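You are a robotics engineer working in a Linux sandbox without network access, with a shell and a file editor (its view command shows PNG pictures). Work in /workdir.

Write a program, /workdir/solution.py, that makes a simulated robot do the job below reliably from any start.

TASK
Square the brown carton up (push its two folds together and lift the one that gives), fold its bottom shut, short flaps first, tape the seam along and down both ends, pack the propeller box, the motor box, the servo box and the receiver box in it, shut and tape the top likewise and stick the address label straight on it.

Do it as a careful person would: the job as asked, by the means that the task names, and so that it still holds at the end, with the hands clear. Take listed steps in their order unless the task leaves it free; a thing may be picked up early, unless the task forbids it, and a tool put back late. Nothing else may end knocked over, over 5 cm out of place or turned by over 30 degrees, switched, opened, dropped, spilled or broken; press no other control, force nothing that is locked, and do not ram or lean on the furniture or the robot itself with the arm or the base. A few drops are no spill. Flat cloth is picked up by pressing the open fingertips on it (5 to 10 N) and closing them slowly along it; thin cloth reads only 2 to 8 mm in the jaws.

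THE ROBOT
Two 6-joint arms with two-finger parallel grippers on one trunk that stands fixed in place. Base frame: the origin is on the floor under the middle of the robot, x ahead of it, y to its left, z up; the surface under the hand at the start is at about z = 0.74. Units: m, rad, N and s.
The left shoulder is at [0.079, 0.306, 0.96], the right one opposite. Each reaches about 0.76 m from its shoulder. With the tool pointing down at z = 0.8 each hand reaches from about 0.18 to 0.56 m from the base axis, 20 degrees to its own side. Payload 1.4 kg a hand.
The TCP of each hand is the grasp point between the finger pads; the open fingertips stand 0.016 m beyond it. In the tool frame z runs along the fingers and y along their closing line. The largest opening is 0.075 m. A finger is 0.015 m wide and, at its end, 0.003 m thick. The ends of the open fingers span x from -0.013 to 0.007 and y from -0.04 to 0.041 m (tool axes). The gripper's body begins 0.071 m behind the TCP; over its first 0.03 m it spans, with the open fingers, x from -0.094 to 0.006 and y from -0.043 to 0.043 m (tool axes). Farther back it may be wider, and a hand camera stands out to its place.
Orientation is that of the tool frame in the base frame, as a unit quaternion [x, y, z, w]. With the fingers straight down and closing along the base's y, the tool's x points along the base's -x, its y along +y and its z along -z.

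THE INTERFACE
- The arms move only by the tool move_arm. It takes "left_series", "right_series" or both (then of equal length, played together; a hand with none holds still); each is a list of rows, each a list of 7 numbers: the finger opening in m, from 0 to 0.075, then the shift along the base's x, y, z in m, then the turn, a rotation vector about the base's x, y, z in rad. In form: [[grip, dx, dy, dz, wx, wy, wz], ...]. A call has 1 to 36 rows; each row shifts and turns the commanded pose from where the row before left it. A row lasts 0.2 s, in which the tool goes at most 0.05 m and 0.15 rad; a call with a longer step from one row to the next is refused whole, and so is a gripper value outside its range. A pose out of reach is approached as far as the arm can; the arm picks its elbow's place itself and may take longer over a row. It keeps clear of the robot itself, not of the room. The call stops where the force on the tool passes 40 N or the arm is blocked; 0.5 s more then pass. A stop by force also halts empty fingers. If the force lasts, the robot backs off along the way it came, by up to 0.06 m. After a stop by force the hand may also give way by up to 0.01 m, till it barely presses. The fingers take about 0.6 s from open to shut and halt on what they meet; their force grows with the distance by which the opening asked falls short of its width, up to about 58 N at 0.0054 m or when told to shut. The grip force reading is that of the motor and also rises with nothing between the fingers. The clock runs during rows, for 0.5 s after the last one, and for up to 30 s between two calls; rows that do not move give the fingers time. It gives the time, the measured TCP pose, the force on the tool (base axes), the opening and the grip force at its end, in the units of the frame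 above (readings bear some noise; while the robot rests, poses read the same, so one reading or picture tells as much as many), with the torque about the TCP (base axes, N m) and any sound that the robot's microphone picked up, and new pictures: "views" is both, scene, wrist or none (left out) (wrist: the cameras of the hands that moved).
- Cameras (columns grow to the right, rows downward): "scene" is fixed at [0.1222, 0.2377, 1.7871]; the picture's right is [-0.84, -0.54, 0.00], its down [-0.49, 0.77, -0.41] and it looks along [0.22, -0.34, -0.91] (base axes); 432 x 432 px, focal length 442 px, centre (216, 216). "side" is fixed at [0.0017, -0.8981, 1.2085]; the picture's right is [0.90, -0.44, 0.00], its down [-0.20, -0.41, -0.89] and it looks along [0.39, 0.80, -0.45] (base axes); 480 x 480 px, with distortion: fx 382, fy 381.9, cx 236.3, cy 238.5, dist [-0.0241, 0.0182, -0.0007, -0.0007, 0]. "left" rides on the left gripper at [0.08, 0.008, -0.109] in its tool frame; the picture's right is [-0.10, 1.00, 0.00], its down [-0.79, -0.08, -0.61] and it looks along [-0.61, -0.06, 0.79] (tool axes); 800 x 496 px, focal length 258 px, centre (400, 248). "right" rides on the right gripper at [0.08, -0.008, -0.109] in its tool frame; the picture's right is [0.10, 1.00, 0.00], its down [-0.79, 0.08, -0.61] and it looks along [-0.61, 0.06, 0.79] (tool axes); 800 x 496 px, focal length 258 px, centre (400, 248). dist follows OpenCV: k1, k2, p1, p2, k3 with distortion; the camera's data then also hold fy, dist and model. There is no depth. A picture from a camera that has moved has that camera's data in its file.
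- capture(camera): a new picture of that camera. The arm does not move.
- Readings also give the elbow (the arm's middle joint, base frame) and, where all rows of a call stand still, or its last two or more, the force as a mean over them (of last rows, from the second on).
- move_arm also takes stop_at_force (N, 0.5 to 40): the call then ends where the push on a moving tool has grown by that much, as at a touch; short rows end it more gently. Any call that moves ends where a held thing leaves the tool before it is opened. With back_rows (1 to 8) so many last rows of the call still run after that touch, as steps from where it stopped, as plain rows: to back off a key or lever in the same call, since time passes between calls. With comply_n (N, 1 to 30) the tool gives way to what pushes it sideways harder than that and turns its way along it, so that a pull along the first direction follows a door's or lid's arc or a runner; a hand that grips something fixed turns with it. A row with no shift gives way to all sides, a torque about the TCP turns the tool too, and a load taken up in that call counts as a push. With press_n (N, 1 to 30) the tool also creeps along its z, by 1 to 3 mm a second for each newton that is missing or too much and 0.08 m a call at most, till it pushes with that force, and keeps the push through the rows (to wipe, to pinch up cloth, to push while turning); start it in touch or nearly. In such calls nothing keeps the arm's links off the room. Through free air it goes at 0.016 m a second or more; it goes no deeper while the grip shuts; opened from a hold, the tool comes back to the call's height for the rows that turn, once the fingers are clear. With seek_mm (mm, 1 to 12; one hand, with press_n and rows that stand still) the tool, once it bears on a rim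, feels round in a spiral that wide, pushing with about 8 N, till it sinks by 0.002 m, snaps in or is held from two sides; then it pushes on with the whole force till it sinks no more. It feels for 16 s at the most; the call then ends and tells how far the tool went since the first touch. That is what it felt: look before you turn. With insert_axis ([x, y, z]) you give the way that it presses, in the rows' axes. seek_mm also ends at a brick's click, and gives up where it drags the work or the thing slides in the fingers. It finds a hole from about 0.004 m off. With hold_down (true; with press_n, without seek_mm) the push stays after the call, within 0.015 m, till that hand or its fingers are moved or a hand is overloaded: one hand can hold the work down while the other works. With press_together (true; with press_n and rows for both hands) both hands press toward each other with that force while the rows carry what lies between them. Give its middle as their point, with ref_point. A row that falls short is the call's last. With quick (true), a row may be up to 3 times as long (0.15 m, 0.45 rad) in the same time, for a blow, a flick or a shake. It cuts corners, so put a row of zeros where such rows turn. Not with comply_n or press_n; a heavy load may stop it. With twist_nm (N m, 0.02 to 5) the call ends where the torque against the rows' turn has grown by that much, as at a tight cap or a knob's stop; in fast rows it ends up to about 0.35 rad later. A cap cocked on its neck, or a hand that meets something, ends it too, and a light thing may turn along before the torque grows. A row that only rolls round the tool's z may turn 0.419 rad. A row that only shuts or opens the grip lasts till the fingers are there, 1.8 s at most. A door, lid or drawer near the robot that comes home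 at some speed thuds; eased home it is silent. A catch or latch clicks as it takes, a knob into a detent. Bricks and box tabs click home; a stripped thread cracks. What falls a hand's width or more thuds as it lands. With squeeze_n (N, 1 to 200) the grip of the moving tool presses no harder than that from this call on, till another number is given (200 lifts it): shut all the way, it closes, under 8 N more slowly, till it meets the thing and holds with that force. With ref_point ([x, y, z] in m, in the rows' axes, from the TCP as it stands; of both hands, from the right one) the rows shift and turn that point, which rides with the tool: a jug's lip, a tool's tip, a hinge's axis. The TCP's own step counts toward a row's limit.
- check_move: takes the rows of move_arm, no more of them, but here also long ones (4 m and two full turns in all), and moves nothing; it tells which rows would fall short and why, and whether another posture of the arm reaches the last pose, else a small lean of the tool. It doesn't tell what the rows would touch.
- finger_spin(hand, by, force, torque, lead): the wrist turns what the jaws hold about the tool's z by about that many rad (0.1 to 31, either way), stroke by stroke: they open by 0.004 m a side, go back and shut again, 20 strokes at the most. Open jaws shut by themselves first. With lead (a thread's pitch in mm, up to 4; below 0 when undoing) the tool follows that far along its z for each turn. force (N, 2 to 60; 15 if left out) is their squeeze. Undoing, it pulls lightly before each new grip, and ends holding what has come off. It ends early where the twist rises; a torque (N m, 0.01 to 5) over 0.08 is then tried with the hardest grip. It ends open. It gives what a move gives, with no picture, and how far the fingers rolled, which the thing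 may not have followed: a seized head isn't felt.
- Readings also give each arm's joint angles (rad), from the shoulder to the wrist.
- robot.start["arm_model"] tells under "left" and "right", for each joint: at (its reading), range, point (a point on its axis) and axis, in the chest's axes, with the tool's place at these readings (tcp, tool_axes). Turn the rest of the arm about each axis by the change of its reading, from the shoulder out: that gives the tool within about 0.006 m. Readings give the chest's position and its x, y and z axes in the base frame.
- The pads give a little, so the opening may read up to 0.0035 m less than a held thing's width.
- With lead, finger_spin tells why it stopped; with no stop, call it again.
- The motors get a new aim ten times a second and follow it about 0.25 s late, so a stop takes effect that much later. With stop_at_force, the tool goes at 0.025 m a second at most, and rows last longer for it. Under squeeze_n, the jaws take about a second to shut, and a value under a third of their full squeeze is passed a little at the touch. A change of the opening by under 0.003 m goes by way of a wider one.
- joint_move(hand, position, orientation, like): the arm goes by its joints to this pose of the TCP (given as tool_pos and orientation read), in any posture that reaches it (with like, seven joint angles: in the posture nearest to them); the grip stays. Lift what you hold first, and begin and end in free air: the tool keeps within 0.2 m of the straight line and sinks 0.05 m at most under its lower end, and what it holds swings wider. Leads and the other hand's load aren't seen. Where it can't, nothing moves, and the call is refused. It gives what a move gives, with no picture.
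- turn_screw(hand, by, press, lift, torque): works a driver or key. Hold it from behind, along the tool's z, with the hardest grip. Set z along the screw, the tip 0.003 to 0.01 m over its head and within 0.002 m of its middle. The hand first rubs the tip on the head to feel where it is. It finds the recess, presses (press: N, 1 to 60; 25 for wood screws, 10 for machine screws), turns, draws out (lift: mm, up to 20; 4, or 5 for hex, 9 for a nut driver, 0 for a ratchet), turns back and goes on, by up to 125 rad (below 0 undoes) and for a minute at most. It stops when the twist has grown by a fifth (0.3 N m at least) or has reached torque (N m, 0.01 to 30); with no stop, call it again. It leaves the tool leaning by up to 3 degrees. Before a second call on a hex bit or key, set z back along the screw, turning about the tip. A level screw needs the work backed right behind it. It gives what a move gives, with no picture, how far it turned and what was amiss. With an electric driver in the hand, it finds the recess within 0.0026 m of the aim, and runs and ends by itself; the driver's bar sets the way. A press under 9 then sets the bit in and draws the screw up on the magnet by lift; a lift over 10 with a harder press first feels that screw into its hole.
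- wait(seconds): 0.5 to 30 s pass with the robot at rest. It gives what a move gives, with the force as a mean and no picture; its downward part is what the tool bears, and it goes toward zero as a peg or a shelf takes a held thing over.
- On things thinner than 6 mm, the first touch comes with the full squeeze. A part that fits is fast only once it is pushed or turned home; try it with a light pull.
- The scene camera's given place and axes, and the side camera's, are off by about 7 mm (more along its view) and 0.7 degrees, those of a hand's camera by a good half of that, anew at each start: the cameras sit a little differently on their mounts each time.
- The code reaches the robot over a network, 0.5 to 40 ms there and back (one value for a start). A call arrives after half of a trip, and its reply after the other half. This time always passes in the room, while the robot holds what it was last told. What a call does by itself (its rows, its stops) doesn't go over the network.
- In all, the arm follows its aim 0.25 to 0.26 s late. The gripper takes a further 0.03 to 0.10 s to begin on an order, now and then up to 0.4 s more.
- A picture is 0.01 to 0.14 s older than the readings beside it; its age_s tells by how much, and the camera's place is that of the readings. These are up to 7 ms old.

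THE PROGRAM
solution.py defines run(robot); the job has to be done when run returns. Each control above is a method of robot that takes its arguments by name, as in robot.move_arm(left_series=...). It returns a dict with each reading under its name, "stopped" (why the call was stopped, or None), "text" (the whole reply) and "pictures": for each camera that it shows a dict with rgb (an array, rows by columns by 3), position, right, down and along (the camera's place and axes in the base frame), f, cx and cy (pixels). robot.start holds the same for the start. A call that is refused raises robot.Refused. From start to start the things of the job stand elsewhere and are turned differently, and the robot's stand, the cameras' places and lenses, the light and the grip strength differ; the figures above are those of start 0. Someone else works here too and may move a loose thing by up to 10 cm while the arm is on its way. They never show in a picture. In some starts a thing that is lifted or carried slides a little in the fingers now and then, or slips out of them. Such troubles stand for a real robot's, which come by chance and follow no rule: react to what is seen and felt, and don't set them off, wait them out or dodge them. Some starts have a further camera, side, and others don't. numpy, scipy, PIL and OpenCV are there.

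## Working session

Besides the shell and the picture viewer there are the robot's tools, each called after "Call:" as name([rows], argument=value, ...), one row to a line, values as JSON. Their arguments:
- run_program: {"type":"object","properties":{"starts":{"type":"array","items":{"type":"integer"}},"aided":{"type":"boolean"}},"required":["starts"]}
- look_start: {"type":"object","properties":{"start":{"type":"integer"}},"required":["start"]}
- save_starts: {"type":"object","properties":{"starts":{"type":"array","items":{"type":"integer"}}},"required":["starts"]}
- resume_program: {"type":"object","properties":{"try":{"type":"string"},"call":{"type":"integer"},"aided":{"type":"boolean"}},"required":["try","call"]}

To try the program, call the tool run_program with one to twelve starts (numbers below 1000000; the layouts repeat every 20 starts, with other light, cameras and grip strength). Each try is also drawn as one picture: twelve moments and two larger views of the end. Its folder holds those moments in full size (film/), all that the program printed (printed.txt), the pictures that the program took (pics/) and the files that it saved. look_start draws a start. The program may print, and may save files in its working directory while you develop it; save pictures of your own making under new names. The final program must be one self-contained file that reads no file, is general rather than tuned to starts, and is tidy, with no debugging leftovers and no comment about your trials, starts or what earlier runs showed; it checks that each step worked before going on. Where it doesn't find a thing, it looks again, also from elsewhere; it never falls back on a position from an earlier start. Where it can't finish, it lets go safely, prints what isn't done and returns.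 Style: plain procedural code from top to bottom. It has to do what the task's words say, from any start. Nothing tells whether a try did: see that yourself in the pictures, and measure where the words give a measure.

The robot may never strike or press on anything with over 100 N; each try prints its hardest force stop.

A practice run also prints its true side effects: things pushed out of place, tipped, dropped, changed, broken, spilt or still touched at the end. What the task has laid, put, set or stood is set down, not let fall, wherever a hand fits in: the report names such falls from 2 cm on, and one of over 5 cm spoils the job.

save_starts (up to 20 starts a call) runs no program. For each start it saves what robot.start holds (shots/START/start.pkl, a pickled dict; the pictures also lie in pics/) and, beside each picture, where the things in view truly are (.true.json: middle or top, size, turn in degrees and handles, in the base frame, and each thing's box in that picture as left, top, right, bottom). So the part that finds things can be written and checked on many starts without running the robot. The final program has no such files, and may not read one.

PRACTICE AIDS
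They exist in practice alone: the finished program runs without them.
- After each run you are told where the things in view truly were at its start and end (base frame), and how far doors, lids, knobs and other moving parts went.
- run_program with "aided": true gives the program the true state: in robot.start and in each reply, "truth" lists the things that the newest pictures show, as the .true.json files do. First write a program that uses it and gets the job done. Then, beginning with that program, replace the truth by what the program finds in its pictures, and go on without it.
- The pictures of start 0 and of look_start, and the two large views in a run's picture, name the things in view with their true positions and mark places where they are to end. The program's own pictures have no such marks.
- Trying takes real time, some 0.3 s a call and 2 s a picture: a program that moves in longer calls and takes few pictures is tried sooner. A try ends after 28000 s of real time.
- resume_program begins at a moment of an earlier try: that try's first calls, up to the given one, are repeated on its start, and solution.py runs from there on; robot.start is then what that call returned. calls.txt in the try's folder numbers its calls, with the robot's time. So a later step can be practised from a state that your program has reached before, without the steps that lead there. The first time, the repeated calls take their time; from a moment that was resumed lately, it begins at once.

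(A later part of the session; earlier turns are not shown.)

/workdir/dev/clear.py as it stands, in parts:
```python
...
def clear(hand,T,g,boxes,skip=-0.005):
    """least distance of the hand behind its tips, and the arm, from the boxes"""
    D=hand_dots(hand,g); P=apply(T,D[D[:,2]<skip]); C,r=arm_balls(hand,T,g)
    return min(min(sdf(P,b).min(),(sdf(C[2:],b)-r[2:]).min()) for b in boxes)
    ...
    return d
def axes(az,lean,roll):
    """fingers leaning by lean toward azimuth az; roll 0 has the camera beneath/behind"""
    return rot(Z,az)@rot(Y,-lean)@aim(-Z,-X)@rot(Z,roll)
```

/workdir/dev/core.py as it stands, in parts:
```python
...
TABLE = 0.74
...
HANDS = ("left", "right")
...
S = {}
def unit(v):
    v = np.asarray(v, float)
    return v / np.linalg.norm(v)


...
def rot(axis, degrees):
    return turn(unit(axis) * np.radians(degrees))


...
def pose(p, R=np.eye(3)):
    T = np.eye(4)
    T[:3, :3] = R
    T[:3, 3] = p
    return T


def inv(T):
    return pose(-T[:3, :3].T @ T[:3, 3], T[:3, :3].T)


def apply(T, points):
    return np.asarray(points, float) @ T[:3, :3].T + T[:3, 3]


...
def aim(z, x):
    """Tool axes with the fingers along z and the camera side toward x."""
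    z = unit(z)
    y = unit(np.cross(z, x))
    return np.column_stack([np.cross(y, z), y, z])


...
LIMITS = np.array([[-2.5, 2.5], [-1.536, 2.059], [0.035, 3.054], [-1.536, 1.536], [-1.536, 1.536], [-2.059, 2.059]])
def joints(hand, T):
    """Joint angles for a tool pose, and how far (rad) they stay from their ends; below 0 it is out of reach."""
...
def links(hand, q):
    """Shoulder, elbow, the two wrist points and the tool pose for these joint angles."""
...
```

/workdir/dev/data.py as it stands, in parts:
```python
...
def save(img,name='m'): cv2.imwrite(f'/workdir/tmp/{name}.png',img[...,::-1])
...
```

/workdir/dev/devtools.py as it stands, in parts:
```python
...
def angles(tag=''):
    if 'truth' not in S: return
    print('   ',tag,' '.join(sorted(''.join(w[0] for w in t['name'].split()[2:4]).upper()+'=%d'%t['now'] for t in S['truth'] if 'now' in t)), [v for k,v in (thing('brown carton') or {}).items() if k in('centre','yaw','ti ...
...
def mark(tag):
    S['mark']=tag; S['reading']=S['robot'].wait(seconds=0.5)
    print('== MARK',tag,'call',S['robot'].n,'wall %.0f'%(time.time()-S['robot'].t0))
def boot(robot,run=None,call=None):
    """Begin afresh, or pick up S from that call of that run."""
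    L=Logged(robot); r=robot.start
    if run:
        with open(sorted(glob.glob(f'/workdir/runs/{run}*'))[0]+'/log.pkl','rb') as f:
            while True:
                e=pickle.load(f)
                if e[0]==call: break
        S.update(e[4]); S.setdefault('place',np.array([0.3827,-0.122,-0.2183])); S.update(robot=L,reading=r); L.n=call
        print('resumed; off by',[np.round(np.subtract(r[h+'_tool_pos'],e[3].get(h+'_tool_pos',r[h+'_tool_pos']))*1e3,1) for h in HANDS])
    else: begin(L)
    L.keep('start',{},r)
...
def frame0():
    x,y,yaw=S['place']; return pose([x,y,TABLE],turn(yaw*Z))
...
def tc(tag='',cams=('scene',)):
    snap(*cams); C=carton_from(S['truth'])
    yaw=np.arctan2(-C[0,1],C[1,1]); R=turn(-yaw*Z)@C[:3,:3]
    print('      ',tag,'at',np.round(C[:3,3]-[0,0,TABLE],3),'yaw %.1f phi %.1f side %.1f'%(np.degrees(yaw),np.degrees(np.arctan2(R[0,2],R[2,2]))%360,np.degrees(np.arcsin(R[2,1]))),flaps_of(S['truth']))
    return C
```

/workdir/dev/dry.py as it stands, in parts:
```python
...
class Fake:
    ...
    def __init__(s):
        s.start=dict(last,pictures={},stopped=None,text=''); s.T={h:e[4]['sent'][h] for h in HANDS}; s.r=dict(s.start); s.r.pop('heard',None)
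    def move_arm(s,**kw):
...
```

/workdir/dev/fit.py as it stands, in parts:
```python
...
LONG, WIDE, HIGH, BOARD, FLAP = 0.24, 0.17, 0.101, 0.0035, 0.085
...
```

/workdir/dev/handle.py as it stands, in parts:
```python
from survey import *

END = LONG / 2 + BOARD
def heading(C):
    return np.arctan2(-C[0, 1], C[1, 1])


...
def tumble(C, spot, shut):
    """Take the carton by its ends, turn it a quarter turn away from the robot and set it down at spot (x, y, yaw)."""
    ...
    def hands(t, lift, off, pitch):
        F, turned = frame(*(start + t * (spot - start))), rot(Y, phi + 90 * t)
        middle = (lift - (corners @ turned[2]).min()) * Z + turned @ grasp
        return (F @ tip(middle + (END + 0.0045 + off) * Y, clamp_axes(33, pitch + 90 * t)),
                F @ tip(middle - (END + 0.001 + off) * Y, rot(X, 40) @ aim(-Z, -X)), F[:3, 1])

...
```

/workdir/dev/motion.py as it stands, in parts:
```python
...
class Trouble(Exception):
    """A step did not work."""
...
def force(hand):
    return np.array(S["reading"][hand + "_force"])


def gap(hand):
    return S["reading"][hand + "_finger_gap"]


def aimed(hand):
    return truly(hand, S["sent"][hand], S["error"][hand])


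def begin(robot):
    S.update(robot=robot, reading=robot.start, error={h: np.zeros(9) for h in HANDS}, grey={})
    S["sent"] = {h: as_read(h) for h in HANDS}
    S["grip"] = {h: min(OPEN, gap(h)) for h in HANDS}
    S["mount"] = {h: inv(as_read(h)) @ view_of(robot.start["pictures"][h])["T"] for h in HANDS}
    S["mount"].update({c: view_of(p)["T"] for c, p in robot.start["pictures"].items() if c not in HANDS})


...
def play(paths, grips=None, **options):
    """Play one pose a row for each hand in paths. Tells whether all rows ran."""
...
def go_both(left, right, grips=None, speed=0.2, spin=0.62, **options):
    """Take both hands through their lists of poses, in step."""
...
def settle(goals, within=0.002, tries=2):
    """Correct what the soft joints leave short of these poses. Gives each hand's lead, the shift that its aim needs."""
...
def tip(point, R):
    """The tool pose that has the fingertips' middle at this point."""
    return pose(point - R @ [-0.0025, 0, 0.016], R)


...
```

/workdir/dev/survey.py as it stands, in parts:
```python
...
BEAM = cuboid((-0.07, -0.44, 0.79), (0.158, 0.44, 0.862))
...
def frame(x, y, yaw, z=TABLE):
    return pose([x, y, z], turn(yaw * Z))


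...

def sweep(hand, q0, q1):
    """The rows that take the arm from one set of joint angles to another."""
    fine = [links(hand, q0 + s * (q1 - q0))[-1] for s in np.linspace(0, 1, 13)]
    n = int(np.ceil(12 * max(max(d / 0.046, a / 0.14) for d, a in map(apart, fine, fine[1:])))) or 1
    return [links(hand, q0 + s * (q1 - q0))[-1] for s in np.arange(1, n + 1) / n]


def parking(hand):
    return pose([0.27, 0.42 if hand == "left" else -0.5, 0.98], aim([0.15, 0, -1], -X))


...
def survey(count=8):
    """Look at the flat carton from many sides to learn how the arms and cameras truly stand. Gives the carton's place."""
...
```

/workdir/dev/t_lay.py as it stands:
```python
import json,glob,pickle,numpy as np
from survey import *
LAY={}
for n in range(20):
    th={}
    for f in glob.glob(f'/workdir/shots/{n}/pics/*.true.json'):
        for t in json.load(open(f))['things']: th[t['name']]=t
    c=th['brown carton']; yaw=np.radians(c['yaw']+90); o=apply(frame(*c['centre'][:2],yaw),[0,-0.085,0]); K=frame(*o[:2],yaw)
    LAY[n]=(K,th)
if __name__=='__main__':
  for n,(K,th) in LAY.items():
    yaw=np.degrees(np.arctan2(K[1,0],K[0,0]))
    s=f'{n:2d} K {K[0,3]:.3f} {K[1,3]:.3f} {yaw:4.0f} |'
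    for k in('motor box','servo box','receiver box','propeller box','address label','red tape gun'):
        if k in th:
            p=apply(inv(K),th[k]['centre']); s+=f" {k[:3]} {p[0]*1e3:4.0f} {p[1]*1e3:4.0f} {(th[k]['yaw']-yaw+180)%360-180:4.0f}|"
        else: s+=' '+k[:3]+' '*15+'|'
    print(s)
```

View /workdir/tmp/m.png

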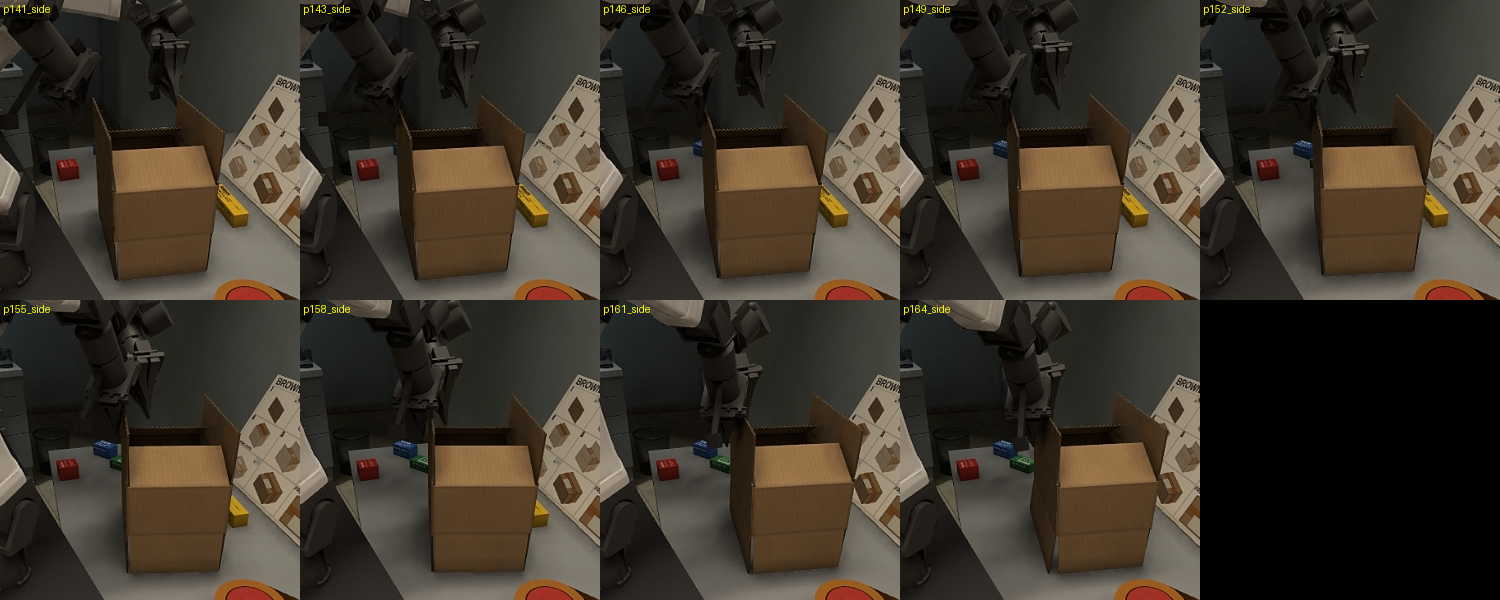

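```bash
cd /workdir/dev; python3 - <<'EOF'
from t_lay import *
names=set()
for n,(K,th) in LAY.items():
    yaw=np.degrees(np.arctan2(K[1,0],K[0,0])); s=f'{n:2d}'
    for k,t in th.items():
        if k.startswith('brown') or k.endswith(' box') or k in('address label','red tape gun'): continue
        p=apply(inv(K),t.get('centre',t.get('top'))); s+=f" | {k[:14]} {p[0]*1e3:4.0f} {p[1]*1e3:4.0f} {p[2]*1e3:3.0f} y{(t.get('yaw',0)-yaw+180)%360-180:4.0f}"
        if k not in names: names.add(k); print('   ',t)
    print(s)
print(LAY[6][1]['red tape gun']); print(LAY[6][1]['address label'])
EOF
```

```text
 0
    {'name': 'washing basket', 'centre': [0.394, -0.752, 0.775], 'size': [0.31, 0.24, 0.07], 'yaw': 167.0, 'tilt': 0, 'foot_top_z': [0.74, 0.81]}
 1 | washing basket  214 -650  35 y-180
 2
 3
 4
 5
    {'name': 'label feeder', 'centre': [0.669, 0.127, 0.777], 'size': [0.12, 0.118, 0.075], 'yaw': -92.0, 'tilt': 0, 'foot_top_z': [0.74, 0.815], 'box': [342, 282, 414, 350]}
 6 | label feeder  166  336  37 y -83
 7 | label feeder  150  351  37 y -90
 8
 9
    {'name': 'folded t-shirt', 'centre': [0.072, -0.832, 0.749], 'size': [0.286, 0.372, 0.02], 'yaw': 166.0, 'tilt': 0, 'foot_top_z': [0.736, 0.762]}
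10 | folded t-shirt -106 -720   9 y-176
11 | label feeder  121  387  37 y-104
12
13 | label feeder  160  415  37 y -95
14
15
16
17
18
19
{'name': 'red tape gun', 'centre': [0.411, -0.451, 0.769], 'size': [0.307, 0.125, 0.058], 'yaw': -25.0, 'tilt': 0, 'foot_top_z': [0.74, 0.798], 'handles': [[0.319, -0.427, 0.769]], 'box': [0, 219, 35, 276]}
{'name': 'address label', 'centre': [0.643, 0.128, 0.815], 'size': [0.076, 0.114, 0.0], 'yaw': -92.0, 'tilt': 0, 'foot_top_z': [0.814, 0.816], 'box': [351, 303, 402, 343]}
```

```bash
cd /workdir; python3 - <<'EOF'
from PIL import Image
M=Image.new('RGB',(5*330,4*330))
import glob
for n in range(20):
    im=Image.open(glob.glob(f'shots/{n}/pics/*scene.png')[0]).convert('RGB').crop((60,20,432,392)).resize((330,330),Image.LANCZOS)
    M.paste(im,(n%5*330,n//5*330))
M.save('tmp/m.png')
EOF
```

```text
(no output)
```

View /workdir/tmp/m.png

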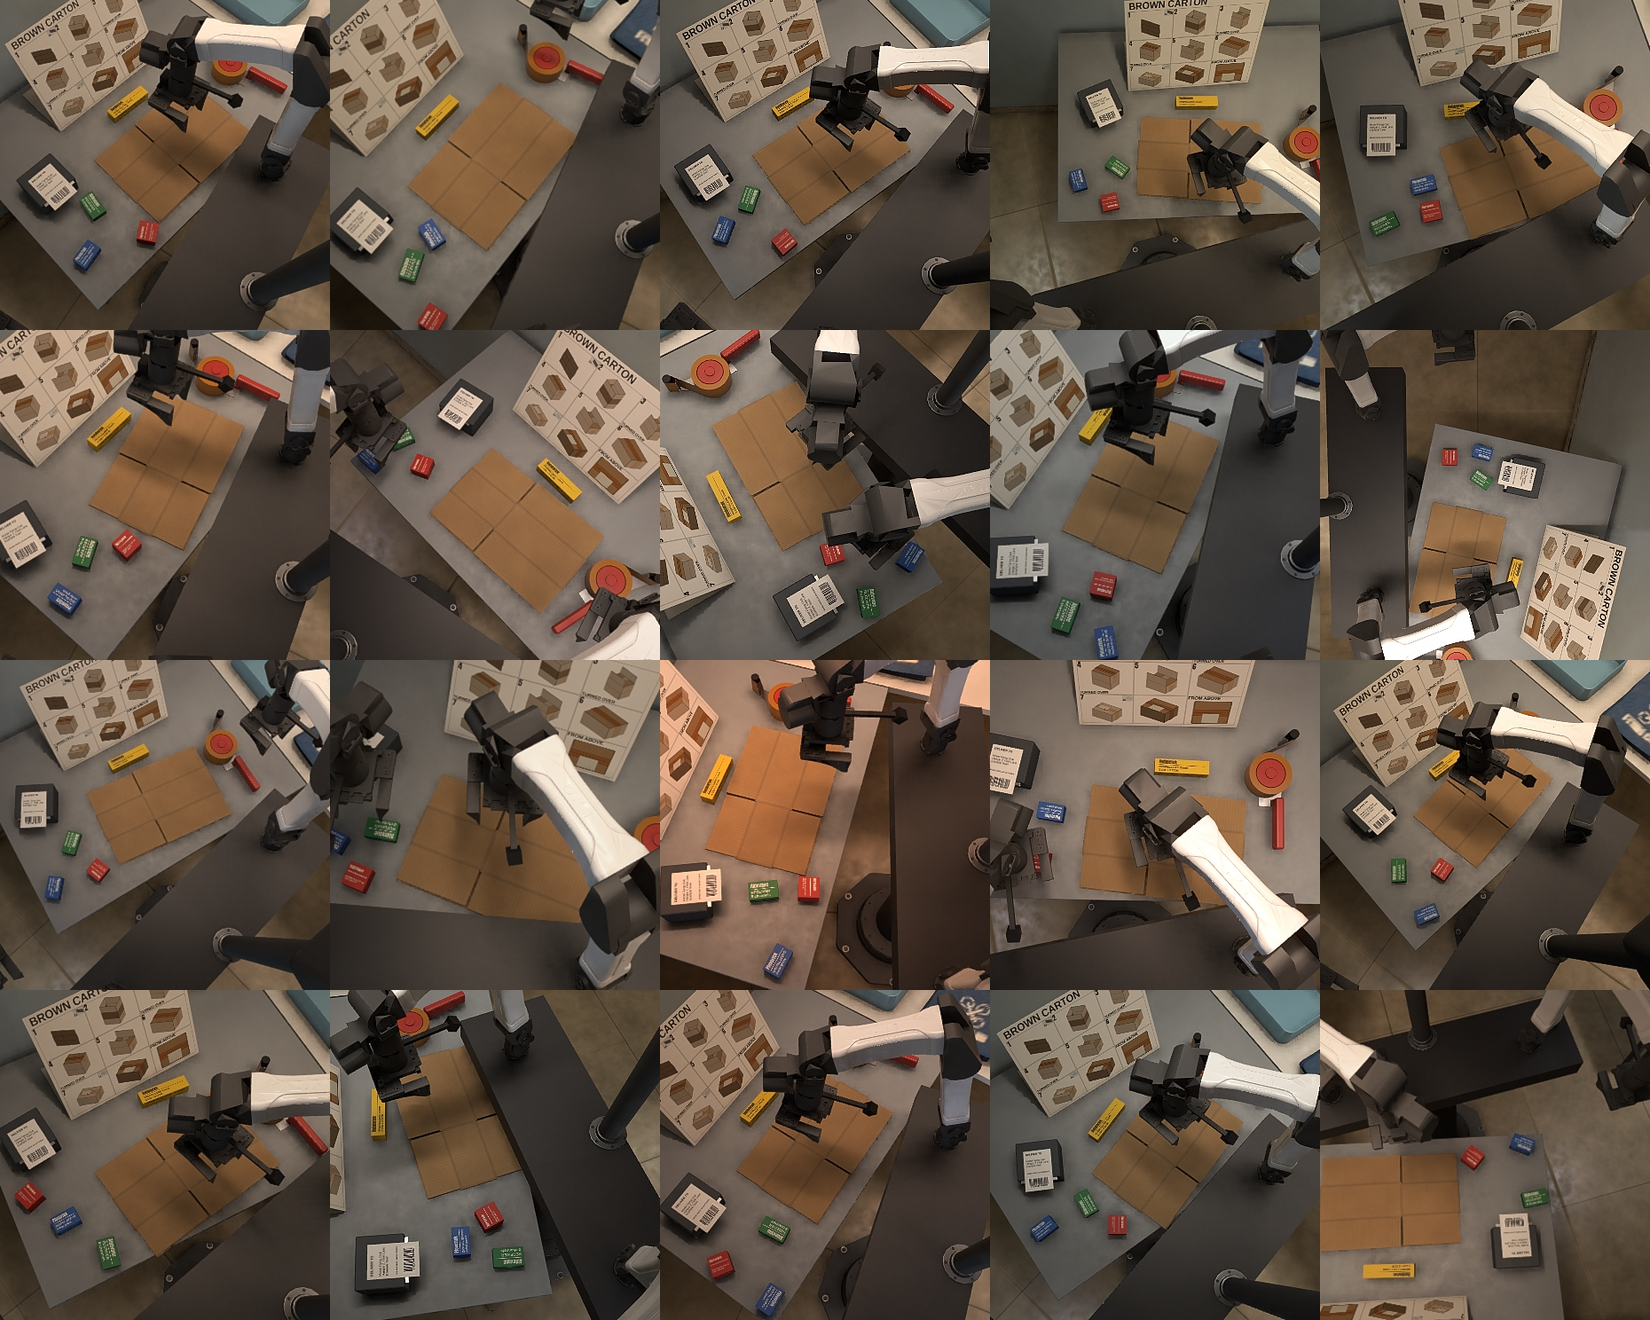

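```bash
cd /workdir; cat > dev/plan.py <<'EOF'
from survey import *

MARGIN = 0.025
FINGER = np.array([[-0.0025, 0.002, 0.009, 0.008], [-0.005, 0.004, -0.005, 0.011], [-0.003, 0.006, -0.022, 0.011], [-0.022, 0.006, -0.024, 0.012],
                   *[[x, 0.01, -0.043, 0.012] for x in (-0.004, -0.022, -0.04)], *[[x, 0.008, -0.062, 0.014] for x in np.linspace(-0.085, -0.004, 5)]])
PALM = np.array([*[[x, y, -0.08, 0.021] for x in (-0.06, -0.03) for y in (-0.025, 0, 0.025)], *[[-0.0445, 0, z, 0.033] for z in (-0.11, -0.14, -0.17)],
                 [0.092, 0, -0.123, 0.027], *[[x, 0, -0.13, 0.012] for x in (0.005, 0.03, 0.055)]])
GIRTH = np.r_[0.033, 0.035, 0.035, [0.042] * 8]


def block(T, lo, hi):
    """A box to keep clear of, given by two corners in the frame T."""
    return inv(T @ pose(np.add(lo, hi) / 2)), np.abs(np.subtract(hi, lo)) / 2


def balls(hand, q, opening):
    """Middles and radii of spheres that cover the arm, the hand and what it holds."""
    shoulder, elbow, first, second, T = links(hand, q)
    finger = FINGER + [0, opening / 2, 0, 0]
    own = np.vstack([finger, finger * [1, -1, 1, 1], PALM, S["load"][hand]])
    out = np.cross(unit(second - first), [-np.sin(q[0]), np.cos(q[0]), 0])
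    arm = [second, second + 0.06 * out, (first + second) / 2, *np.linspace(first, elbow, 6), *np.linspace(elbow, shoulder, 4)[1:3]]
    return np.vstack([apply(T, own[:, :3]), arm]), np.r_[own[:, 3], GIRTH]


def gauge(hand, ignore=()):
    """A function that tells how far spheres stay from the things known and from the other arm."""
    blocks = [b for name, part in S["world"].items() if name not in ignore for b in part]
    frames, halves = np.array([b[0][:3] for b in blocks]), np.array([b[1] for b in blocks])
    other = HANDS[hand == "left"]
    centres, sizes = balls(other, joints(other, aimed(other))[0], gap(other))

    def distance(points, radii):
        d = np.abs(np.einsum("bij,pj->pbi", frames[:, :, :3], points) + frames[:, :, 3]) - halves
        d = (np.linalg.norm(np.maximum(d, 0), axis=2) + np.minimum(d.max(2), 0)).min(1)
        if other not in ignore:
            d = np.minimum(d, (np.linalg.norm(points[:, None] - centres, axis=2) - sizes).min(1))
        return d - radii

    return distance


def way(hand, q0, q1, opening):
    """Joint angles that lead from q0 to q1 clear of everything, or None."""
    distance = gauge(hand)
    ends = [(p, distance(p, r)) for p, r in (balls(hand, q, opening) for q in (q0, q1))]
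    lever = np.array([0.5, 0.5, 0.45, 0.25, 0.2, 0.12]) + 0.2 * bool(len(S["load"][hand]))

    def free(a, b):
        s, length = 0, np.linalg.norm((b - a) * lever) + 1e-9
        while True:
            p, r = balls(hand, a + s * (b - a), opening)
            need = np.min([d - 0.002 + 0.15 * np.linalg.norm(p - at, axis=1) for at, d in ends], 0)
            spare = (distance(p, r) - np.minimum(need, MARGIN)).min()
            if spare < 0 or s == 1:
                return spare >= 0
            s = min(1, s + (0.01 + spare) / length)

    if free(q0, q1):
        return [q0, q1]
    chance, trees, found = np.random.default_rng(0), [[[q0]], [[q1]]], []
    for i in range(3000):
        mine, others = trees[i % 2], trees[1 - i % 2]
        q = mine[chance.integers(len(mine))][-1] + chance.normal(0, chance.uniform(0.01, 0.1), 6) / lever
        q = np.clip(q, LIMITS[:, 0] + [0, 0, 0.5, 0, 0, 0] + 0.03, LIMITS[:, 1] - 0.03)
        a, b = (min(tree, key=lambda path: np.linalg.norm((path[-1] - q) * lever)) for tree in (mine, others))
        if free(a[-1], q):
            mine.append(a + [q])
            if free(q, b[-1]):
                found.append((a + [q] + b[::-1])[::1 - 2 * (i % 2)])
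        if len(found) > 3 or (found and i > 400):
            break
    if not found:
        return None
    path = min(found, key=lambda p: np.linalg.norm(np.diff(p, axis=0) * lever, axis=1).sum())
    for _ in range(2):
        path, short = [a + s * (b - a) for a, b in zip(path, path[1:]) for s in (0, 0.5)] + path[-1:], []
        while len(path) > 1:
            short.append(path[0])
            path = path[next((k for k in range(len(path) - 1, 1, -1) if free(path[0], path[k])), 1):]
        path = (short + path)[::-1]
    return path


def travel(hand, T, grip=None, pace=1):
    """Take the hand through free air to this pose."""
    q, room = joints(hand, T)
    path = way(hand, joints(hand, aimed(hand))[0], q, max(gap(hand), grip or 0)) if room > -0.05 else None
    if path is None:
        raise Trouble(f"the {hand} hand finds no free way")
    rows = [row for a, b in zip(path, path[1:]) for row in sweep(hand, a, b, pace)]
    if not play({hand: rows}, None if grip is None else {hand: grip}):
        raise Trouble(f"the {hand} hand was stopped on its way")


def carton_blocks(F, top, near=0, far=0, left=0, right=0):
    """The walls of the carton that stands at F, and its upper flaps at these angles."""
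    blocks = []
    for n, half, width, angle in ((-X, WIDE, LONG, near), (X, WIDE, LONG, far), (Y, LONG, WIDE, left), (-Y, LONG, WIDE, right)):
        H = F @ pose(half / 2 * n + top * Z, np.column_stack([n, np.cross(Z, n), Z]))
        blocks += [block(H, (0, -width / 2 - BOARD, -top), (BOARD, width / 2 + BOARD, 0)),
                   block(H @ pose([0, 0, 0], rot(Y, -angle)), (0, -width / 2, 0), (BOARD, width / 2, FLAP))]
    return blocks


def room_blocks(K):
    """The table, the robot's stand and the leaflet behind the place where the flat carton lay."""
    return [block(np.eye(4), (-1, -2, 0.5), (2, 2, TABLE)), block(np.eye(4), BEAM[0], BEAM[-1]), block(np.eye(4), (-0.08, -0.03, 0.8), (-0.015, 0.03, 1.8)),
            block(K @ pose([0.255, 0, 0], rot(Y, 18)), (0, -0.3, 0), (0.2, 0.3, 0.36))]


def axes(azimuth, lean, roll=0):
    """Tool axes with the fingers leaning from straight down toward this azimuth. With no roll the camera is behind them."""
    return rot(Z, azimuth) @ rot(Y, -lean) @ aim(-Z, -X) @ rot(Z, roll)
EOF
python3 - <<'EOF'
import re
s=open('/workdir/dev/survey.py').read()
s=s.replace('def sweep(hand, q0, q1):','def sweep(hand, q0, q1, pace=1):').replace("for d, a in map(apart, fine, fine[1:])))) or 1","for d, a in map(apart, fine, fine[1:])) / pace)) or 1")
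open('/workdir/dev/survey.py','w').write(s)
s=open('/workdir/dev/motion.py').read()
s=s.replace('grey={})','grey={}, world={}, load={h: np.zeros((0, 4)) for h in HANDS})')
open('/workdir/dev/motion.py','w').write(s)
s=open('/workdir/dev/devtools.py').read()
s=s.replace("S.update(robot=L,reading=r); L.n=call","S.update(robot=L,reading=r); L.n=call\n        import plan; S.setdefault('world',{'room':plan.room_blocks(frame0())}); S.setdefault('load',{h:np.zeros((0,4)) for h in HANDS})")
open('/workdir/dev/devtools.py','w').write(s)
s=open('/workdir/dev/handle.py').read()
s=s.replace('from survey import','from plan import'); open('/workdir/dev/handle.py','w').write(s)
s=open('/workdir/dev/clear.py').read()
s=s[:s.index('def axes(')]; open('/workdir/dev/clear.py','w').write(s)
EOF
cat > solution.py <<'EOF'
import sys; sys.path.insert(0,'/workdir/dev')
from devtools import *
from handle import *
def run(robot):
    boot(robot,'026',136)
    C=tc('start'); F=frame(*C[:2,3],heading(C)); top=0.1863
    S['world']['carton']=carton_blocks(F,top,0,0,61,61)
    def long(s,th,r=0.062,off=0):
        t=np.radians(th); n=s*X
        p=top*Z+0.085*n+(0.07 if s>0 else 0.02)*Y+r*(np.cos(t)*Z-np.sin(t)*n)+(BOARD+0.004+off)*(np.cos(t)*n+np.sin(t)*Z)
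        R=axes(np.interp(th,[0,90],[-98,-90]),np.interp(th,[0,90],[65,40]),np.interp(th,[0,60],[45,0])) if s>0 else axes(np.interp(th,[0,90],[30,60]),np.interp(th,[0,90],[40,35]),0)
        return F@tip(p,R)
    L,R=long(1,0,off=0.012),long(-1,0,off=0.02)
    for h,T in (('left',L),('right',R)):
        q,r=joints(h,T); print(h,r,np.sort(gauge(h)(*balls(h,q,0)))[:8].round(3))
    t=time.time(); travel('right',R); travel('left',L); print(time.time()-t)
    settle({'left':L,'right':R})
    tc('ready',('side',))
    for seq in ((0,10),(20,),(30,),(40,),(55,),(70,),(90,),(100,)):
        go_both([long(1,t) for t in seq],[long(-1,t) for t in seq],speed=0.05)
        tc(seq,('side',))
        if max(np.linalg.norm(force(h)) for h in HANDS)>17: break
    mark('long')
EOF
python3 dev/dry.py 026 136 2>&1 | tail -2 | cut -c1-300; head -12 tmp/dry/log.txt
```

```text
dry run ok, t = 210.9
resumed; off by [array([0., 0., 0.]), array([0., 0., 0.])]
    pics 137 ('scene',)
       start at [ 0.366 -0.127  0.136] yaw -5.7 phi 180.0 side -0.0 BB=-2 BW=88 LB=61 LW=92 RB=63 RW=92
left 0.19911987788988972 [-0.008 -0.003  0.003  0.003  0.005  0.005  0.008  0.008]
right 0.7726897041245995 [0.019 0.021 0.021 0.024 0.025 0.03  0.031 0.037]
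#138 t=198.6 R e=[0 0 0] a=0.0 F=[-1  0 -1] g=0.0  {'arm_model': {'left': {'at': [-0.66392, 0.06981, 0.0, 1.75388, 1.31528, 1.57813, -0.6538], 'range': [[-2.58309, 3.01942], [-1.53589, 2.05949], [0.0, 0.0], [0.03491, 3.05433], [-1.53589, 1.53589], [0.03491, 3.10669], [-2.05949, 2.05949]], 'point': [[0.06, 0.3, -0.0409], [0.0758, 0.3123, 0.0], [0.0758, 0.3123, 0.0], [0.0903, 0.3236, 0.2634], [0.2889, 0.4791, 0.2602], [0.3201, 0.5035, 0.1863], [0.2889, 0.4795, 0.1509]], 'axis': [[0.0, 0.0, -1.0], [-0.6162, 0.7876, 0.0], [0.0, 0.0, 0.0], [-0.6162, 0.7876, 0.0], [-0.6162, 0.7876, 0.0], [0.7876, 0.6162, 0.0026], [0.0025, -0.0074, 1.0]], 'slides': [False, False, False, False, False, False, False], 'tcp': [0.2446, 0.48, 0.02], 'tool_axes': [[-0.9999, -0.0102, 0.0024], [-0.0102, 0.9999, 0.0074], [-0.0025, 0.0074, -1.0]]}, 'right': {'at': [0.55798, 0.30386, 0.0, 1.55666, 1.27392, 1.57394, 0.54681], 'range': [[-2.58309, 3.01942], [-1.53589, 2.05949], [0.0, 0.0], [0.03491, 3.05433], [-1.53589, 1.53589], [0.03491, 3.10669], [-2.05949, 2.05949]], 'point': [[0.06, -0.3, -0.0409], [0.077, -0.2894, 0.0], [0.077, -0.2894, 0.0], [0.144, -0.2476, 0.2519], [0.3577, -0.1142, 0.2394], [0.3917, -0.093, 0.1657], [0.3584, -0.1139, 0.1301]], 'axis': [[0.0, 0.0, 1.0], [-0.5295, 0.8483, 0.0], [0.0, 0.0, 0.0], [-0.5295, 0.8483, 0.0], [-0.5295, 0.8483, 0.0], [-0.8483, -0.5295, -0.0071], [0.0077, 0.0011, -1.0]], 'slides': [False, False, False, False, False, False, False], 'tcp': [0.3154, -0.1142, -0.0012], 'tool_axes': [[-0.9999, -0.0112, -0.0077], [-0.0112, 0.9999, 0.001], [0.0077, 0.0011, -1.0]]}}}
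#139 t=203.1 L e=[0 0 0] a=0.0 F=[ 1 -1  0] g=0.0  {'arm_model': {'left': {'at': [-0.66392, 0.06981, 0.0, 1.75388, 1.31528, 1.57813, -0.6538], 'range': [[-2.58309, 3.01942], [-1.53589, 2.05949], [0.0, 0.0], [0.03491, 3.05433], [-1.53589, 1.53589], [0.03491, 3.10669], [-2.05949, 2.05949]], 'point': [[0.06, 0.3, -0.0409], [0.0758, 0.3123, 0.0], [0.0758, 0.3123, 0.0], [0.0903, 0.3236, 0.2634], [0.2889, 0.4791, 0.2602], [0.3201, 0.5035, 0.1863], [0.2889, 0.4795, 0.1509]], 'axis': [[0.0, 0.0, -1.0], [-0.6162, 0.7876, 0.0], [0.0, 0.0, 0.0], [-0.6162, 0.7876, 0.0], [-0.6162, 0.7876, 0.0], [0.7876, 0.6162, 0.0026], [0.0025, -0.0074, 1.0]], 'slides': [False, False, False, False, False, False, False], 'tcp': [0.2446, 0.48, 0.02], 'tool_axes': [[-0.9999, -0.0102, 0.0024], [-0.0102, 0.9999, 0.0074], [-0.0025, 0.0074, -1.0]]}, 'right': {'at': [0.55798, 0.30386, 0.0, 1.55666, 1.27392, 1.57394, 0.54681], 'range': [[-2.58309, 3.01942], [-1.53589, 2.05949], [0.0, 0.0], [0.03491, 3.05433], [-1.53589, 1.53589], [0.03491, 3.10669], [-2.05949, 2.05949]], 'point': [[0.06, -0.3, -0.0409], [0.077, -0.2894, 0.0], [0.077, -0.2894, 0.0], [0.144, -0.2476, 0.2519], [0.3577, -0.1142, 0.2394], [0.3917, -0.093, 0.1657], [0.3584, -0.1139, 0.1301]], 'axis': [[0.0, 0.0, 1.0], [-0.5295, 0.8483, 0.0], [0.0, 0.0, 0.0], [-0.5295, 0.8483, 0.0], [-0.5295, 0.8483, 0.0], [-0.8483, -0.5295, -0.0071], [0.0077, 0.0011, -1.0]], 'slides': [False, False, False, False, False, False, False], 'tcp': [0.3154, -0.1142, -0.0012], 'tool_axes': [[-0.9999, -0.0112, -0.0077], [-0.0112, 0.9999, 0.001], [0.0077, 0.0011, -1.0]]}}}
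0.7532727718353271
    pics 140 ('side',)
       ready at [ 0.366 -0.127  0.136] yaw -5.7 phi 180.0 side -0.0 BB=-2 BW=88 LB=61 LW=92 RB=63 RW=92
#141 t=204.4 L e=[0 0 0] a=0.0 F=[ 1 -1  0] g=0.0 R e=[0 0 0] a=0.0 F=[-1  0 -1] g=0.0  {'arm_model': {'left': {'at': [-0.66392, 0.06981, 0.0, 1.75388, 1.31528, 1.57813, -0.6538], 'range': [[-2.58309, 3.01942], [-1.53589, 2.05949], [0.0, 0.0], [0.03491, 3.05433], [-1.53589, 1.53589], [0.03491, 3.10669], [-2.05949, 2.05949]], 'point': [[0.06, 0.3, -0.0409], [0.0758, 0.3123, 0.0], [0.0758, 0.3123, 0.0], [0.0903, 0.3236, 0.2634], [0.2889, 0.4791, 0.2602], [0.3201, 0.5035, 0.1863], [0.2889, 0.4795, 0.1509]], 'axis': [[0.0, 0.0, -1.0], [-0.6162, 0.7876, 0.0], [0.0, 0.0, 0.0], [-0.6162, 0.7876, 0.0], [-0.6162, 0.7876, 0.0], [0.7876, 0.6162, 0.0026], [0.0025, -0.0074, 1.0]], 'slides': [False, False, False, False, False, False, False], 'tcp': [0.2446, 0.48, 0.02], 'tool_axes': [[-0.9999, -0.0102, 0.0024], [-0.0102, 0.9999, 0.0074], [-0.0025, 0.0074, -1.0]]}, 'right': {'at': [0.55798, 0.30386, 0.0, 1.55666, 1.27392, 1.57394, 0.54681], 'range': [[-2.58309, 3.01942], [-1.53589, 2.05949], [0.0, 0.0], [0.03491, 3.05433], [-1.53589, 1.53589], [0.03491, 3.10669], [-2.05949, 2.05949]], 'point': [[0.06, -0.3, -0.0409], [0.077, -0.2894, 0.0], [0.077, -0.2894, 0.0], [0.144, -0.2476, 0.2519], [0.3577, -0.1142, 0.2394], [0.3917, -0.093, 0.1657], [0.3584, -0.1139, 0.1301]], 'axis': [[0.0, 0.0, 1.0], [-0.5295, 0.8483, 0.0], [0.0, 0.0, 0.0], [-0.5295, 0.8483, 0.0], [-0.5295, 0.8483, 0.0], [-0.8483, -0.5295, -0.0071], [0.0077, 0.0011, -1.0]], 'slides': [False, False, False, False, False, False, False], 'tcp': [0.3154, -0.1142, -0.0012], 'tool_axes': [[-0.9999, -0.0112, -0.0077], [-0.0112, 0.9999, 0.001], [0.0077, 0.0011, -1.0]]}}}
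    pics 142 ('side',)
```

```bash
cd /workdir; sed -i "s/s.r.pop('heard',None)/s.r.pop('heard',None); s.r.pop('arm_model',None)/" dev/dry.py
cat > dev/off.py <<'EOF'
from handle import *
import itertools
np.set_printoptions(precision=3,suppress=True,linewidth=200)
S.update(error={h:np.zeros(9) for h in HANDS},sent={h:parking(h) for h in HANDS},load={h:np.zeros((0,4)) for h in HANDS},reading={h+'_finger_gap':0 for h in HANDS},world={'room':room_blocks(frame(0.6,0,0))})
TIPBALLS=[0,1,12,13]
def spare(h,T,g=0,skip=TIPBALLS,ignore=()):
    q,r=joints(h,T); d=gauge(h,ignore)(*balls(h,q,g)); d[skip]=1
    return r,d.min(),d.argmin()
EOF
cat > dev/t_long.py <<'EOF'
from off import *
import sys
def longp(top,s,th,r=0.062,y=0,off=0):
    t=np.radians(th); n=s*X
    return top*Z+0.085*n+y*Y+r*(np.cos(t)*Z-np.sin(t)*n)+(BOARD+0.006+off)*(np.cos(t)*n+np.sin(t)*Z)
spots=[(0.35,-0.12),(0.35,-0.21),(0.41,-0.12),(0.41,-0.21)]
for yaw in (-5,15,35):
  for h,s,y,r in (('left',1,0.09,0.065),('right',1,-0.09,0.065)):
    for th in (0,30):
        res=[]
        for az,lean,roll in itertools.product(range(-180,180,10),(20,35,50,65,80),range(-90,91,45)):
            R=axes(az,lean,roll); rm=9
            for top,(x0,y0) in itertools.product((0.1863,0.1045),spots):
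                F=frame(x0,y0,np.radians(yaw)); rm=min(rm,joints(h,F@tip(longp(top,s,th,r,y),R))[1])
                if rm<0.0: break
            if rm<0.0: continue
            c=1
            for top in (0.1863,0.1045):
                F=frame(*spots[0],np.radians(yaw)); S['world']['carton']=carton_blocks(F,top,th,th,90,90)
                c=min(c,spare(h,F@tip(longp(top,s,th,r,y),R),skip=[0,12])[1])
            if c>-0.004: res.append((round(min(rm,0.3)+min(c,0.01)*30,2),az,lean,roll,round(rm,2),round(c*1e3)))
        res.sort(reverse=True); print(yaw,h,'near' if s<0 else 'far',th,len(res),' '.join('(%d,%d,%d|%.2f,%d)'%r[1:] for r in res[:7]))
EOF
cd dev; time python3 t_long.py
```

```text
-5 left far 0 17 (0,80,45|0.53,-1) (10,80,-45|0.39,-1) (-10,80,45|0.63,-1) (-10,80,-90|0.34,-1) (-20,80,45|0.54,-2) (0,65,90|0.43,-3) (-10,65,90|0.78,-3)
-5 left far 30 17 (-70,50,-45|0.25,-1) (-80,65,-45|0.60,-3) (-90,80,-45|0.27,-2) (-60,50,-45|0.53,-3) (-90,65,0|0.45,-3) (-80,65,-90|0.58,-3) (-100,80,-45|0.16,1)
-5 right far 0 18 (0,65,45|0.30,-3) (0,65,-45|0.33,-3) (10,65,-45|0.30,-4) (-10,65,45|0.30,-4) (-10,65,-90|0.33,-4) (0,65,-90|0.25,-3) (10,65,90|0.23,-4)
-5 right far 30 73 (40,20,45|0.32,2) (50,20,45|0.25,3) (0,20,0|0.39,1) (60,35,45|0.38,1) (30,20,45|0.37,1) (10,20,0|0.41,1) (-10,20,0|0.36,1)
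15 left far 0 31 (-110,65,-90|0.29,3) (-110,80,-90|0.22,4) (-100,80,-90|0.37,1) (-100,65,-90|0.54,0) (-10,80,45|0.32,-1) (-110,65,-45|0.27,0) (-110,80,-45|0.23,1)
15 left far 30 65 (-110,65,-45|0.48,6) (-110,65,-90|0.47,6) (-120,65,0|0.40,5) (-100,50,-90|0.56,5) (-100,50,-45|0.41,5) (-100,65,-45|0.60,3) (-100,65,-90|0.57,3)
15 right far 0 19 (20,80,-45|0.29,-2) (0,65,90|0.39,-3) (-10,65,90|0.34,-3) (10,80,-45|0.24,-1) (0,65,45|0.47,-3) (0,65,-45|0.40,-3) (0,65,-90|0.30,-3)
15 right far 30 59 (0,20,0|0.34,1) (10,20,0|0.33,1) (-10,20,0|0.34,1) (-20,20,0|0.31,0) (20,20,0|0.29,0) (-20,20,-45|0.32,-1) (-30,20,0|0.27,0)
35 left far 0 68 (-130,65,-90|0.45,8) (-140,65,-90|0.23,10) (-120,80,-90|0.36,7) (-130,80,-90|0.21,10) (-140,65,0|0.36,6) (-120,65,-90|0.54,6) (-140,65,-45|0.26,7)
35 left far 30 125 (-120,50,-90|0.80,10) (-130,65,-45|0.49,10) (-130,65,-90|0.47,11) (-130,50,-45|0.47,10) (-130,50,-90|0.57,12) (-140,65,0|0.43,10) (-140,65,-45|0.42,12)
35 right far 0 18 (0,80,-45|0.34,-1) (10,80,-45|0.39,-1) (-10,80,45|0.34,-1) (10,80,90|0.38,-1) (20,80,-45|0.42,-2) (0,65,90|0.60,-3) (-10,65,90|0.52,-3)
35 right far 30 55 (-60,35,-45|0.45,1) (-70,35,-45|0.28,2) (-80,50,-45|0.30,1) (-70,35,-90|0.31,0) (-80,50,-90|0.30,0) (-20,20,-45|0.30,-1) (-30,20,-45|0.26,1)
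real	0m29.033s
user	0m28.974s
sys	0m0.108s
```

```bash
cd /workdir; cat runs/023_start2/solution.py; cat > dev/t_short.py <<'EOF'
from off import *
import sys
def shortp(top,s,th,r=0.062,x=0,off=0):
    t=np.radians(th); n=s*Y
    return (top-0.0035)*Z+0.12*n+x*X+r*(np.cos(t)*Z-np.sin(t)*n)+(BOARD+0.006+off)*(np.cos(t)*n+np.sin(t)*Z)
spots=[(0.35,-0.12),(0.35,-0.21),(0.41,-0.12),(0.41,-0.21)]
for yaw in (20,30):
  for h,s in (('left',1),('right',-1)):
    for th in (0,45,90,130,165):
        res=[]
        for az,lean,roll in itertools.product(range(-180,180,15),(0,15,30,45,60,75),range(-90,91,45)):
            if lean==0 and roll: continue
            R=axes(az,lean,roll); rm=9; x=-0.02 if s<0 else 0; r=0.062 if th<100 else 0.05
            for top,(x0,y0) in itertools.product((0.1863,0.1045),spots):
                F=frame(x0,y0,np.radians(yaw)); rm=min(rm,joints(h,F@tip(shortp(top,s,th,r,x),R))[1])
                if rm<0.0: break
            if rm<0.0: continue
            c=1
            for top in (0.1863,):
                F=frame(*spots[0],np.radians(yaw)); S['world']['carton']=carton_blocks(F,top,0,0,th,th)
                c=min(c,spare(h,F@tip(shortp(top,s,th,r,x),R),skip=[0,12])[1])
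            if c>-0.002: res.append((round(min(rm,0.3)+min(c,0.006)*30,2),az,lean,roll,round(rm,2),round(c*1e3)))
        res.sort(reverse=True); print(yaw,h,th,len(res),' '.join('(%d,%d,%d|%.2f,%d)'%r[1:] for r in res[:9]))
EOF
cd dev; time python3 t_short.py
```

```text
import sys; sys.path.insert(0,'/workdir/dev')
from devtools import *
from handle import *
import handle
def run(robot):
    boot(robot,'021',90)
    class D(dict):
        pass
    handle.S_dbg=None
    go_both([parking('left')],[parking('right')]); C=tc('lying')
    handle.dbg=lambda tag: tc(tag,('side','scene'))
    tumble(C,np.array([0.37,-0.13,0.0]),False)
    go_both([parking('left')],[parking('right')]); tc('up',('side','scene')); mark('up')
20 left 0 128 (-45,75,45|0.40,6) (-45,75,0|0.33,6) (-60,60,90|0.39,8) (-60,60,45|0.47,9) (-60,60,0|0.47,8) (-60,60,-45|0.40,8) (-75,60,90|0.30,10) (-75,60,45|0.41,11) (-75,60,0|0.46,10)
20 left 45 103 (-30,60,-45|0.53,8) (-30,45,0|0.56,6) (-30,45,-45|0.44,9) (-45,75,-45|0.40,8) (-45,60,0|0.72,8) (-45,60,-45|0.60,10) (-45,45,45|0.82,8) (-45,45,0|0.89,9) (-45,45,-45|0.76,11)
20 left 90 54 (-30,45,0|0.51,8) (-45,45,0|0.87,8) (-45,30,-45|0.39,9) (-60,45,0|0.94,8) (-60,30,-45|0.43,9) (-75,45,0|0.91,8) (-75,30,-45|0.36,9) (-90,45,0|0.95,8) (-90,30,45|0.43,9)
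20 left 130 15 (-45,30,45|0.37,3) (-90,30,0|0.57,2) (-45,30,0|0.46,2) (-60,30,0|0.59,1) (-75,30,0|0.62,1) (-105,30,0|0.42,1) (-75,30,45|0.79,0) (-105,30,-45|0.31,0) (-60,30,45|0.63,-1)
20 left 165 0 
20 right 0 27 (30,60,90|0.49,5) (30,75,90|0.23,7) (30,45,90|0.49,3) (45,45,90|0.21,5) (30,60,45|0.50,2) (15,60,90|0.35,2) (30,75,45|0.23,4) (45,60,90|0.14,8) (30,30,90|0.36,1)
20 right 45 122 (45,60,90|0.37,7) (45,45,90|0.39,11) (45,45,45|0.39,11) (45,45,0|0.40,9) (45,30,90|0.32,12) (45,30,45|0.31,10) (45,30,0|0.35,8) (30,45,45|0.64,9) (30,45,0|0.60,6)
20 right 90 120 (60,30,90|0.34,8) (60,30,45|0.35,9) (60,30,0|0.38,11) (60,15,90|0.30,11) (60,15,45|0.31,12) (60,15,0|0.35,12) (45,30,90|0.53,8) (45,30,45|0.53,9) (45,30,0|0.56,11)
20 right 130 96 (75,0,0|0.38,9) (60,0,0|0.36,9) (45,0,0|0.35,7) (15,15,-45|0.70,8) (15,0,0|0.32,6) (0,15,-45|0.71,7) (0,0,0|0.32,6) (-15,15,0|0.68,6) (-15,15,-45|0.69,8)
20 right 165 13 (-90,30,0|0.39,7) (-15,15,-90|0.49,2) (-90,45,0|0.18,11) (75,0,0|0.46,1) (60,0,0|0.44,0) (-30,15,-90|0.66,0) (90,0,0|0.23,2) (-105,30,0|0.10,6) (45,0,0|0.42,-1)
30 left 0 137 (-45,75,45|0.44,6) (-45,75,0|0.47,6) (-45,75,-45|0.33,8) (-60,75,90|0.36,10) (-60,75,45|0.36,11) (-60,75,0|0.30,10) (-60,60,90|0.52,8) (-60,60,45|0.57,9) (-60,60,0|0.53,8)
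30 left 45 107 (-45,75,-45|0.50,8) (-45,60,0|0.70,8) (-45,60,-45|0.61,10) (-45,45,45|0.51,8) (-45,45,0|0.69,9) (-45,45,-45|0.51,11) (-45,30,-45|0.35,10) (-60,75,0|0.47,9) (-60,75,-45|0.37,10)
30 left 90 59 (-45,45,0|0.64,8) (-45,30,-45|0.32,9) (-60,45,0|0.96,8) (-60,30,-45|0.44,9) (-75,45,0|0.92,8) (-75,30,-45|0.45,9) (-90,45,0|0.91,8) (-90,30,45|0.42,9) (-90,30,-45|0.34,9)
30 left 130 16 (-90,30,0|0.65,2) (-45,30,0|0.33,2) (-60,30,0|0.53,1) (-75,30,0|0.64,1) (-105,30,0|0.57,1) (-120,30,0|0.41,1) (-75,30,45|0.71,0) (-105,30,-45|0.56,0) (-60,30,45|0.48,-1)
30 left 165 0 
30 right 0 19 (30,60,90|0.35,5) (30,75,90|0.22,7) (30,45,90|0.33,3) (30,60,45|0.35,2) (15,60,90|0.52,2) (15,75,90|0.26,2) (15,45,90|0.62,1) (30,75,45|0.20,4) (30,60,0|0.37,0)
30 right 45 106 (30,45,45|0.50,9) (30,45,0|0.51,6) (30,30,90|0.37,10) (30,30,45|0.37,9) (30,30,0|0.40,7) (15,30,90|0.55,8) (15,30,45|0.53,7) (15,15,90|0.30,10) (0,30,45|0.65,6)
30 right 90 117 (45,30,90|0.39,8) (45,30,45|0.40,9) (45,30,0|0.44,11) (45,15,90|0.32,11) (45,15,45|0.32,12) (45,15,0|0.36,12) (30,30,45|0.58,9) (30,30,0|0.61,11) (30,15,90|0.41,11)
30 right 130 87 (75,0,0|0.37,9) (60,0,0|0.35,9) (45,0,0|0.33,7) (15,15,-45|0.57,8) (0,15,-45|0.70,7) (-15,15,0|0.67,6) (-15,15,-45|0.69,8) (-30,15,-45|0.67,8) (-45,15,-45|0.61,9)
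30 right 165 15 (-90,45,0|0.43,11) (-90,30,0|0.58,7) (-105,30,0|0.30,6) (-15,15,-90|0.31,2) (75,0,0|0.32,1) (60,0,0|0.42,0) (-30,15,-90|0.60,0) (45,0,0|0.40,-1) (-75,30,0|0.70,-1)
real	0m26.297s
user	0m26.327s
sys	0m0.084s
```

```bash
cd /workdir; cat > solution.py <<'EOF'
import sys; sys.path.insert(0,'/workdir/dev')
from devtools import *
from handle import *
import handle
I=np.interp
def run(robot):
    boot(robot,'021',90); S['robot'].quiet=True
    go_both([parking('left')],[parking('right')]); C=tc('lying')
    handle.dbg=lambda tag: None
    tumble(C,np.array([0.375,-0.15,np.radians(28)]),False)
    C=tc('up'); F=frame(*C[:2,3],heading(C)); top=0.1863
    S['world']['carton']=carton_blocks(F,top)
    for h in HANDS: travel(h,parking(h),0)
    C=tc('up',('side','scene')); mark('up'); S['robot'].quiet=False
    def short(s,th,off=0):
        t=np.radians(th); n=s*Y; r=I(th,[90,140],[0.062,0.052])
        p=(top-0.0035)*Z+0.12*n-0.02*X*(s<0)+r*(np.cos(t)*Z-np.sin(t)*n)+(BOARD+0.004+off)*(np.cos(t)*n+np.sin(t)*Z)
        R=axes(-80,I(th,[0,45,130,170],[60,45,25,15]),0) if s>0 else axes(I(th,[0,90],[35,45]),I(th,[0,45,90,130],[55,35,20,0]),I(th,[0,90],[80,20]))
        return F@tip(p,R)
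    G={'left':short(1,0,0.02),'right':short(-1,0,0.02)}
    for h in HANDS: travel(h,G[h])
    settle(G); tc('ready',('side',))
    for seq in ((0,10,20,35,50,70,90),(110,130),(150,),(170,)):
        go_both([short(1,t) for t in seq],[short(-1,t) for t in seq],speed=0.07)
        tc(seq,('side','scene'))
    seq=(150,120,90,60,30); go_both([short(1,t) for t in seq],[short(-1,t) for t in seq],speed=0.1); tc('released',('side','scene'))
    mark('short')
EOF
python3 dev/dry.py 021 90 2>&1 | tail -2 | cut -c1-300
```

```text
motion.Trouble: the right hand cannot reach that far ((-0.38883743320955233), 11, 12, [(-0.07), (1.03), (0.76), (1.92), (0.69), (-0.66)])
```

```bash
cd /workdir; sed -i '/go_both(\*zip(hands(1, 0.1, 0.05, pitch - 45)\[:2\]))/d' dev/handle.py; python3 dev/dry.py 021 90 2>&1 | tail -6 | cut -c1-300
```

```text
  File "/workdir/dev/motion.py", line 102, in go_both
    return play(paths, grips, **options)
  File "/workdir/dev/motion.py", line 69, in play
    raise Trouble(f"the {h} hand cannot reach that far {min((joints(h, T)[1], i, len(path), list(joints(h, T)[0].round(2))) for i, T in enumerate(path))}")
motion.Trouble: the right hand cannot reach that far ((-0.38883743320955233), 11, 12, [(-0.07), (1.03), (0.76), (1.92), (0.69), (-0.66)])
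```

```bash
cd /workdir; python3 - <<'EOF'
s=open('dev/handle.py').read()
s=s.replace("F @ tip(middle - (END + 0.001 + off) * Y, rot(X, 40) @ aim(-Z, -X)), F[:3, 1])","tip(apply(F, middle - (END + 0.001 + off) * Y), axes(72, 40, 70)), F[:3, 1])")
open('dev/handle.py','w').write(s)
EOF
python3 dev/dry.py 021 90 2>&1 | tail -6 | cut -c1-300
```

```text
dry run ok, t = 167.7
```

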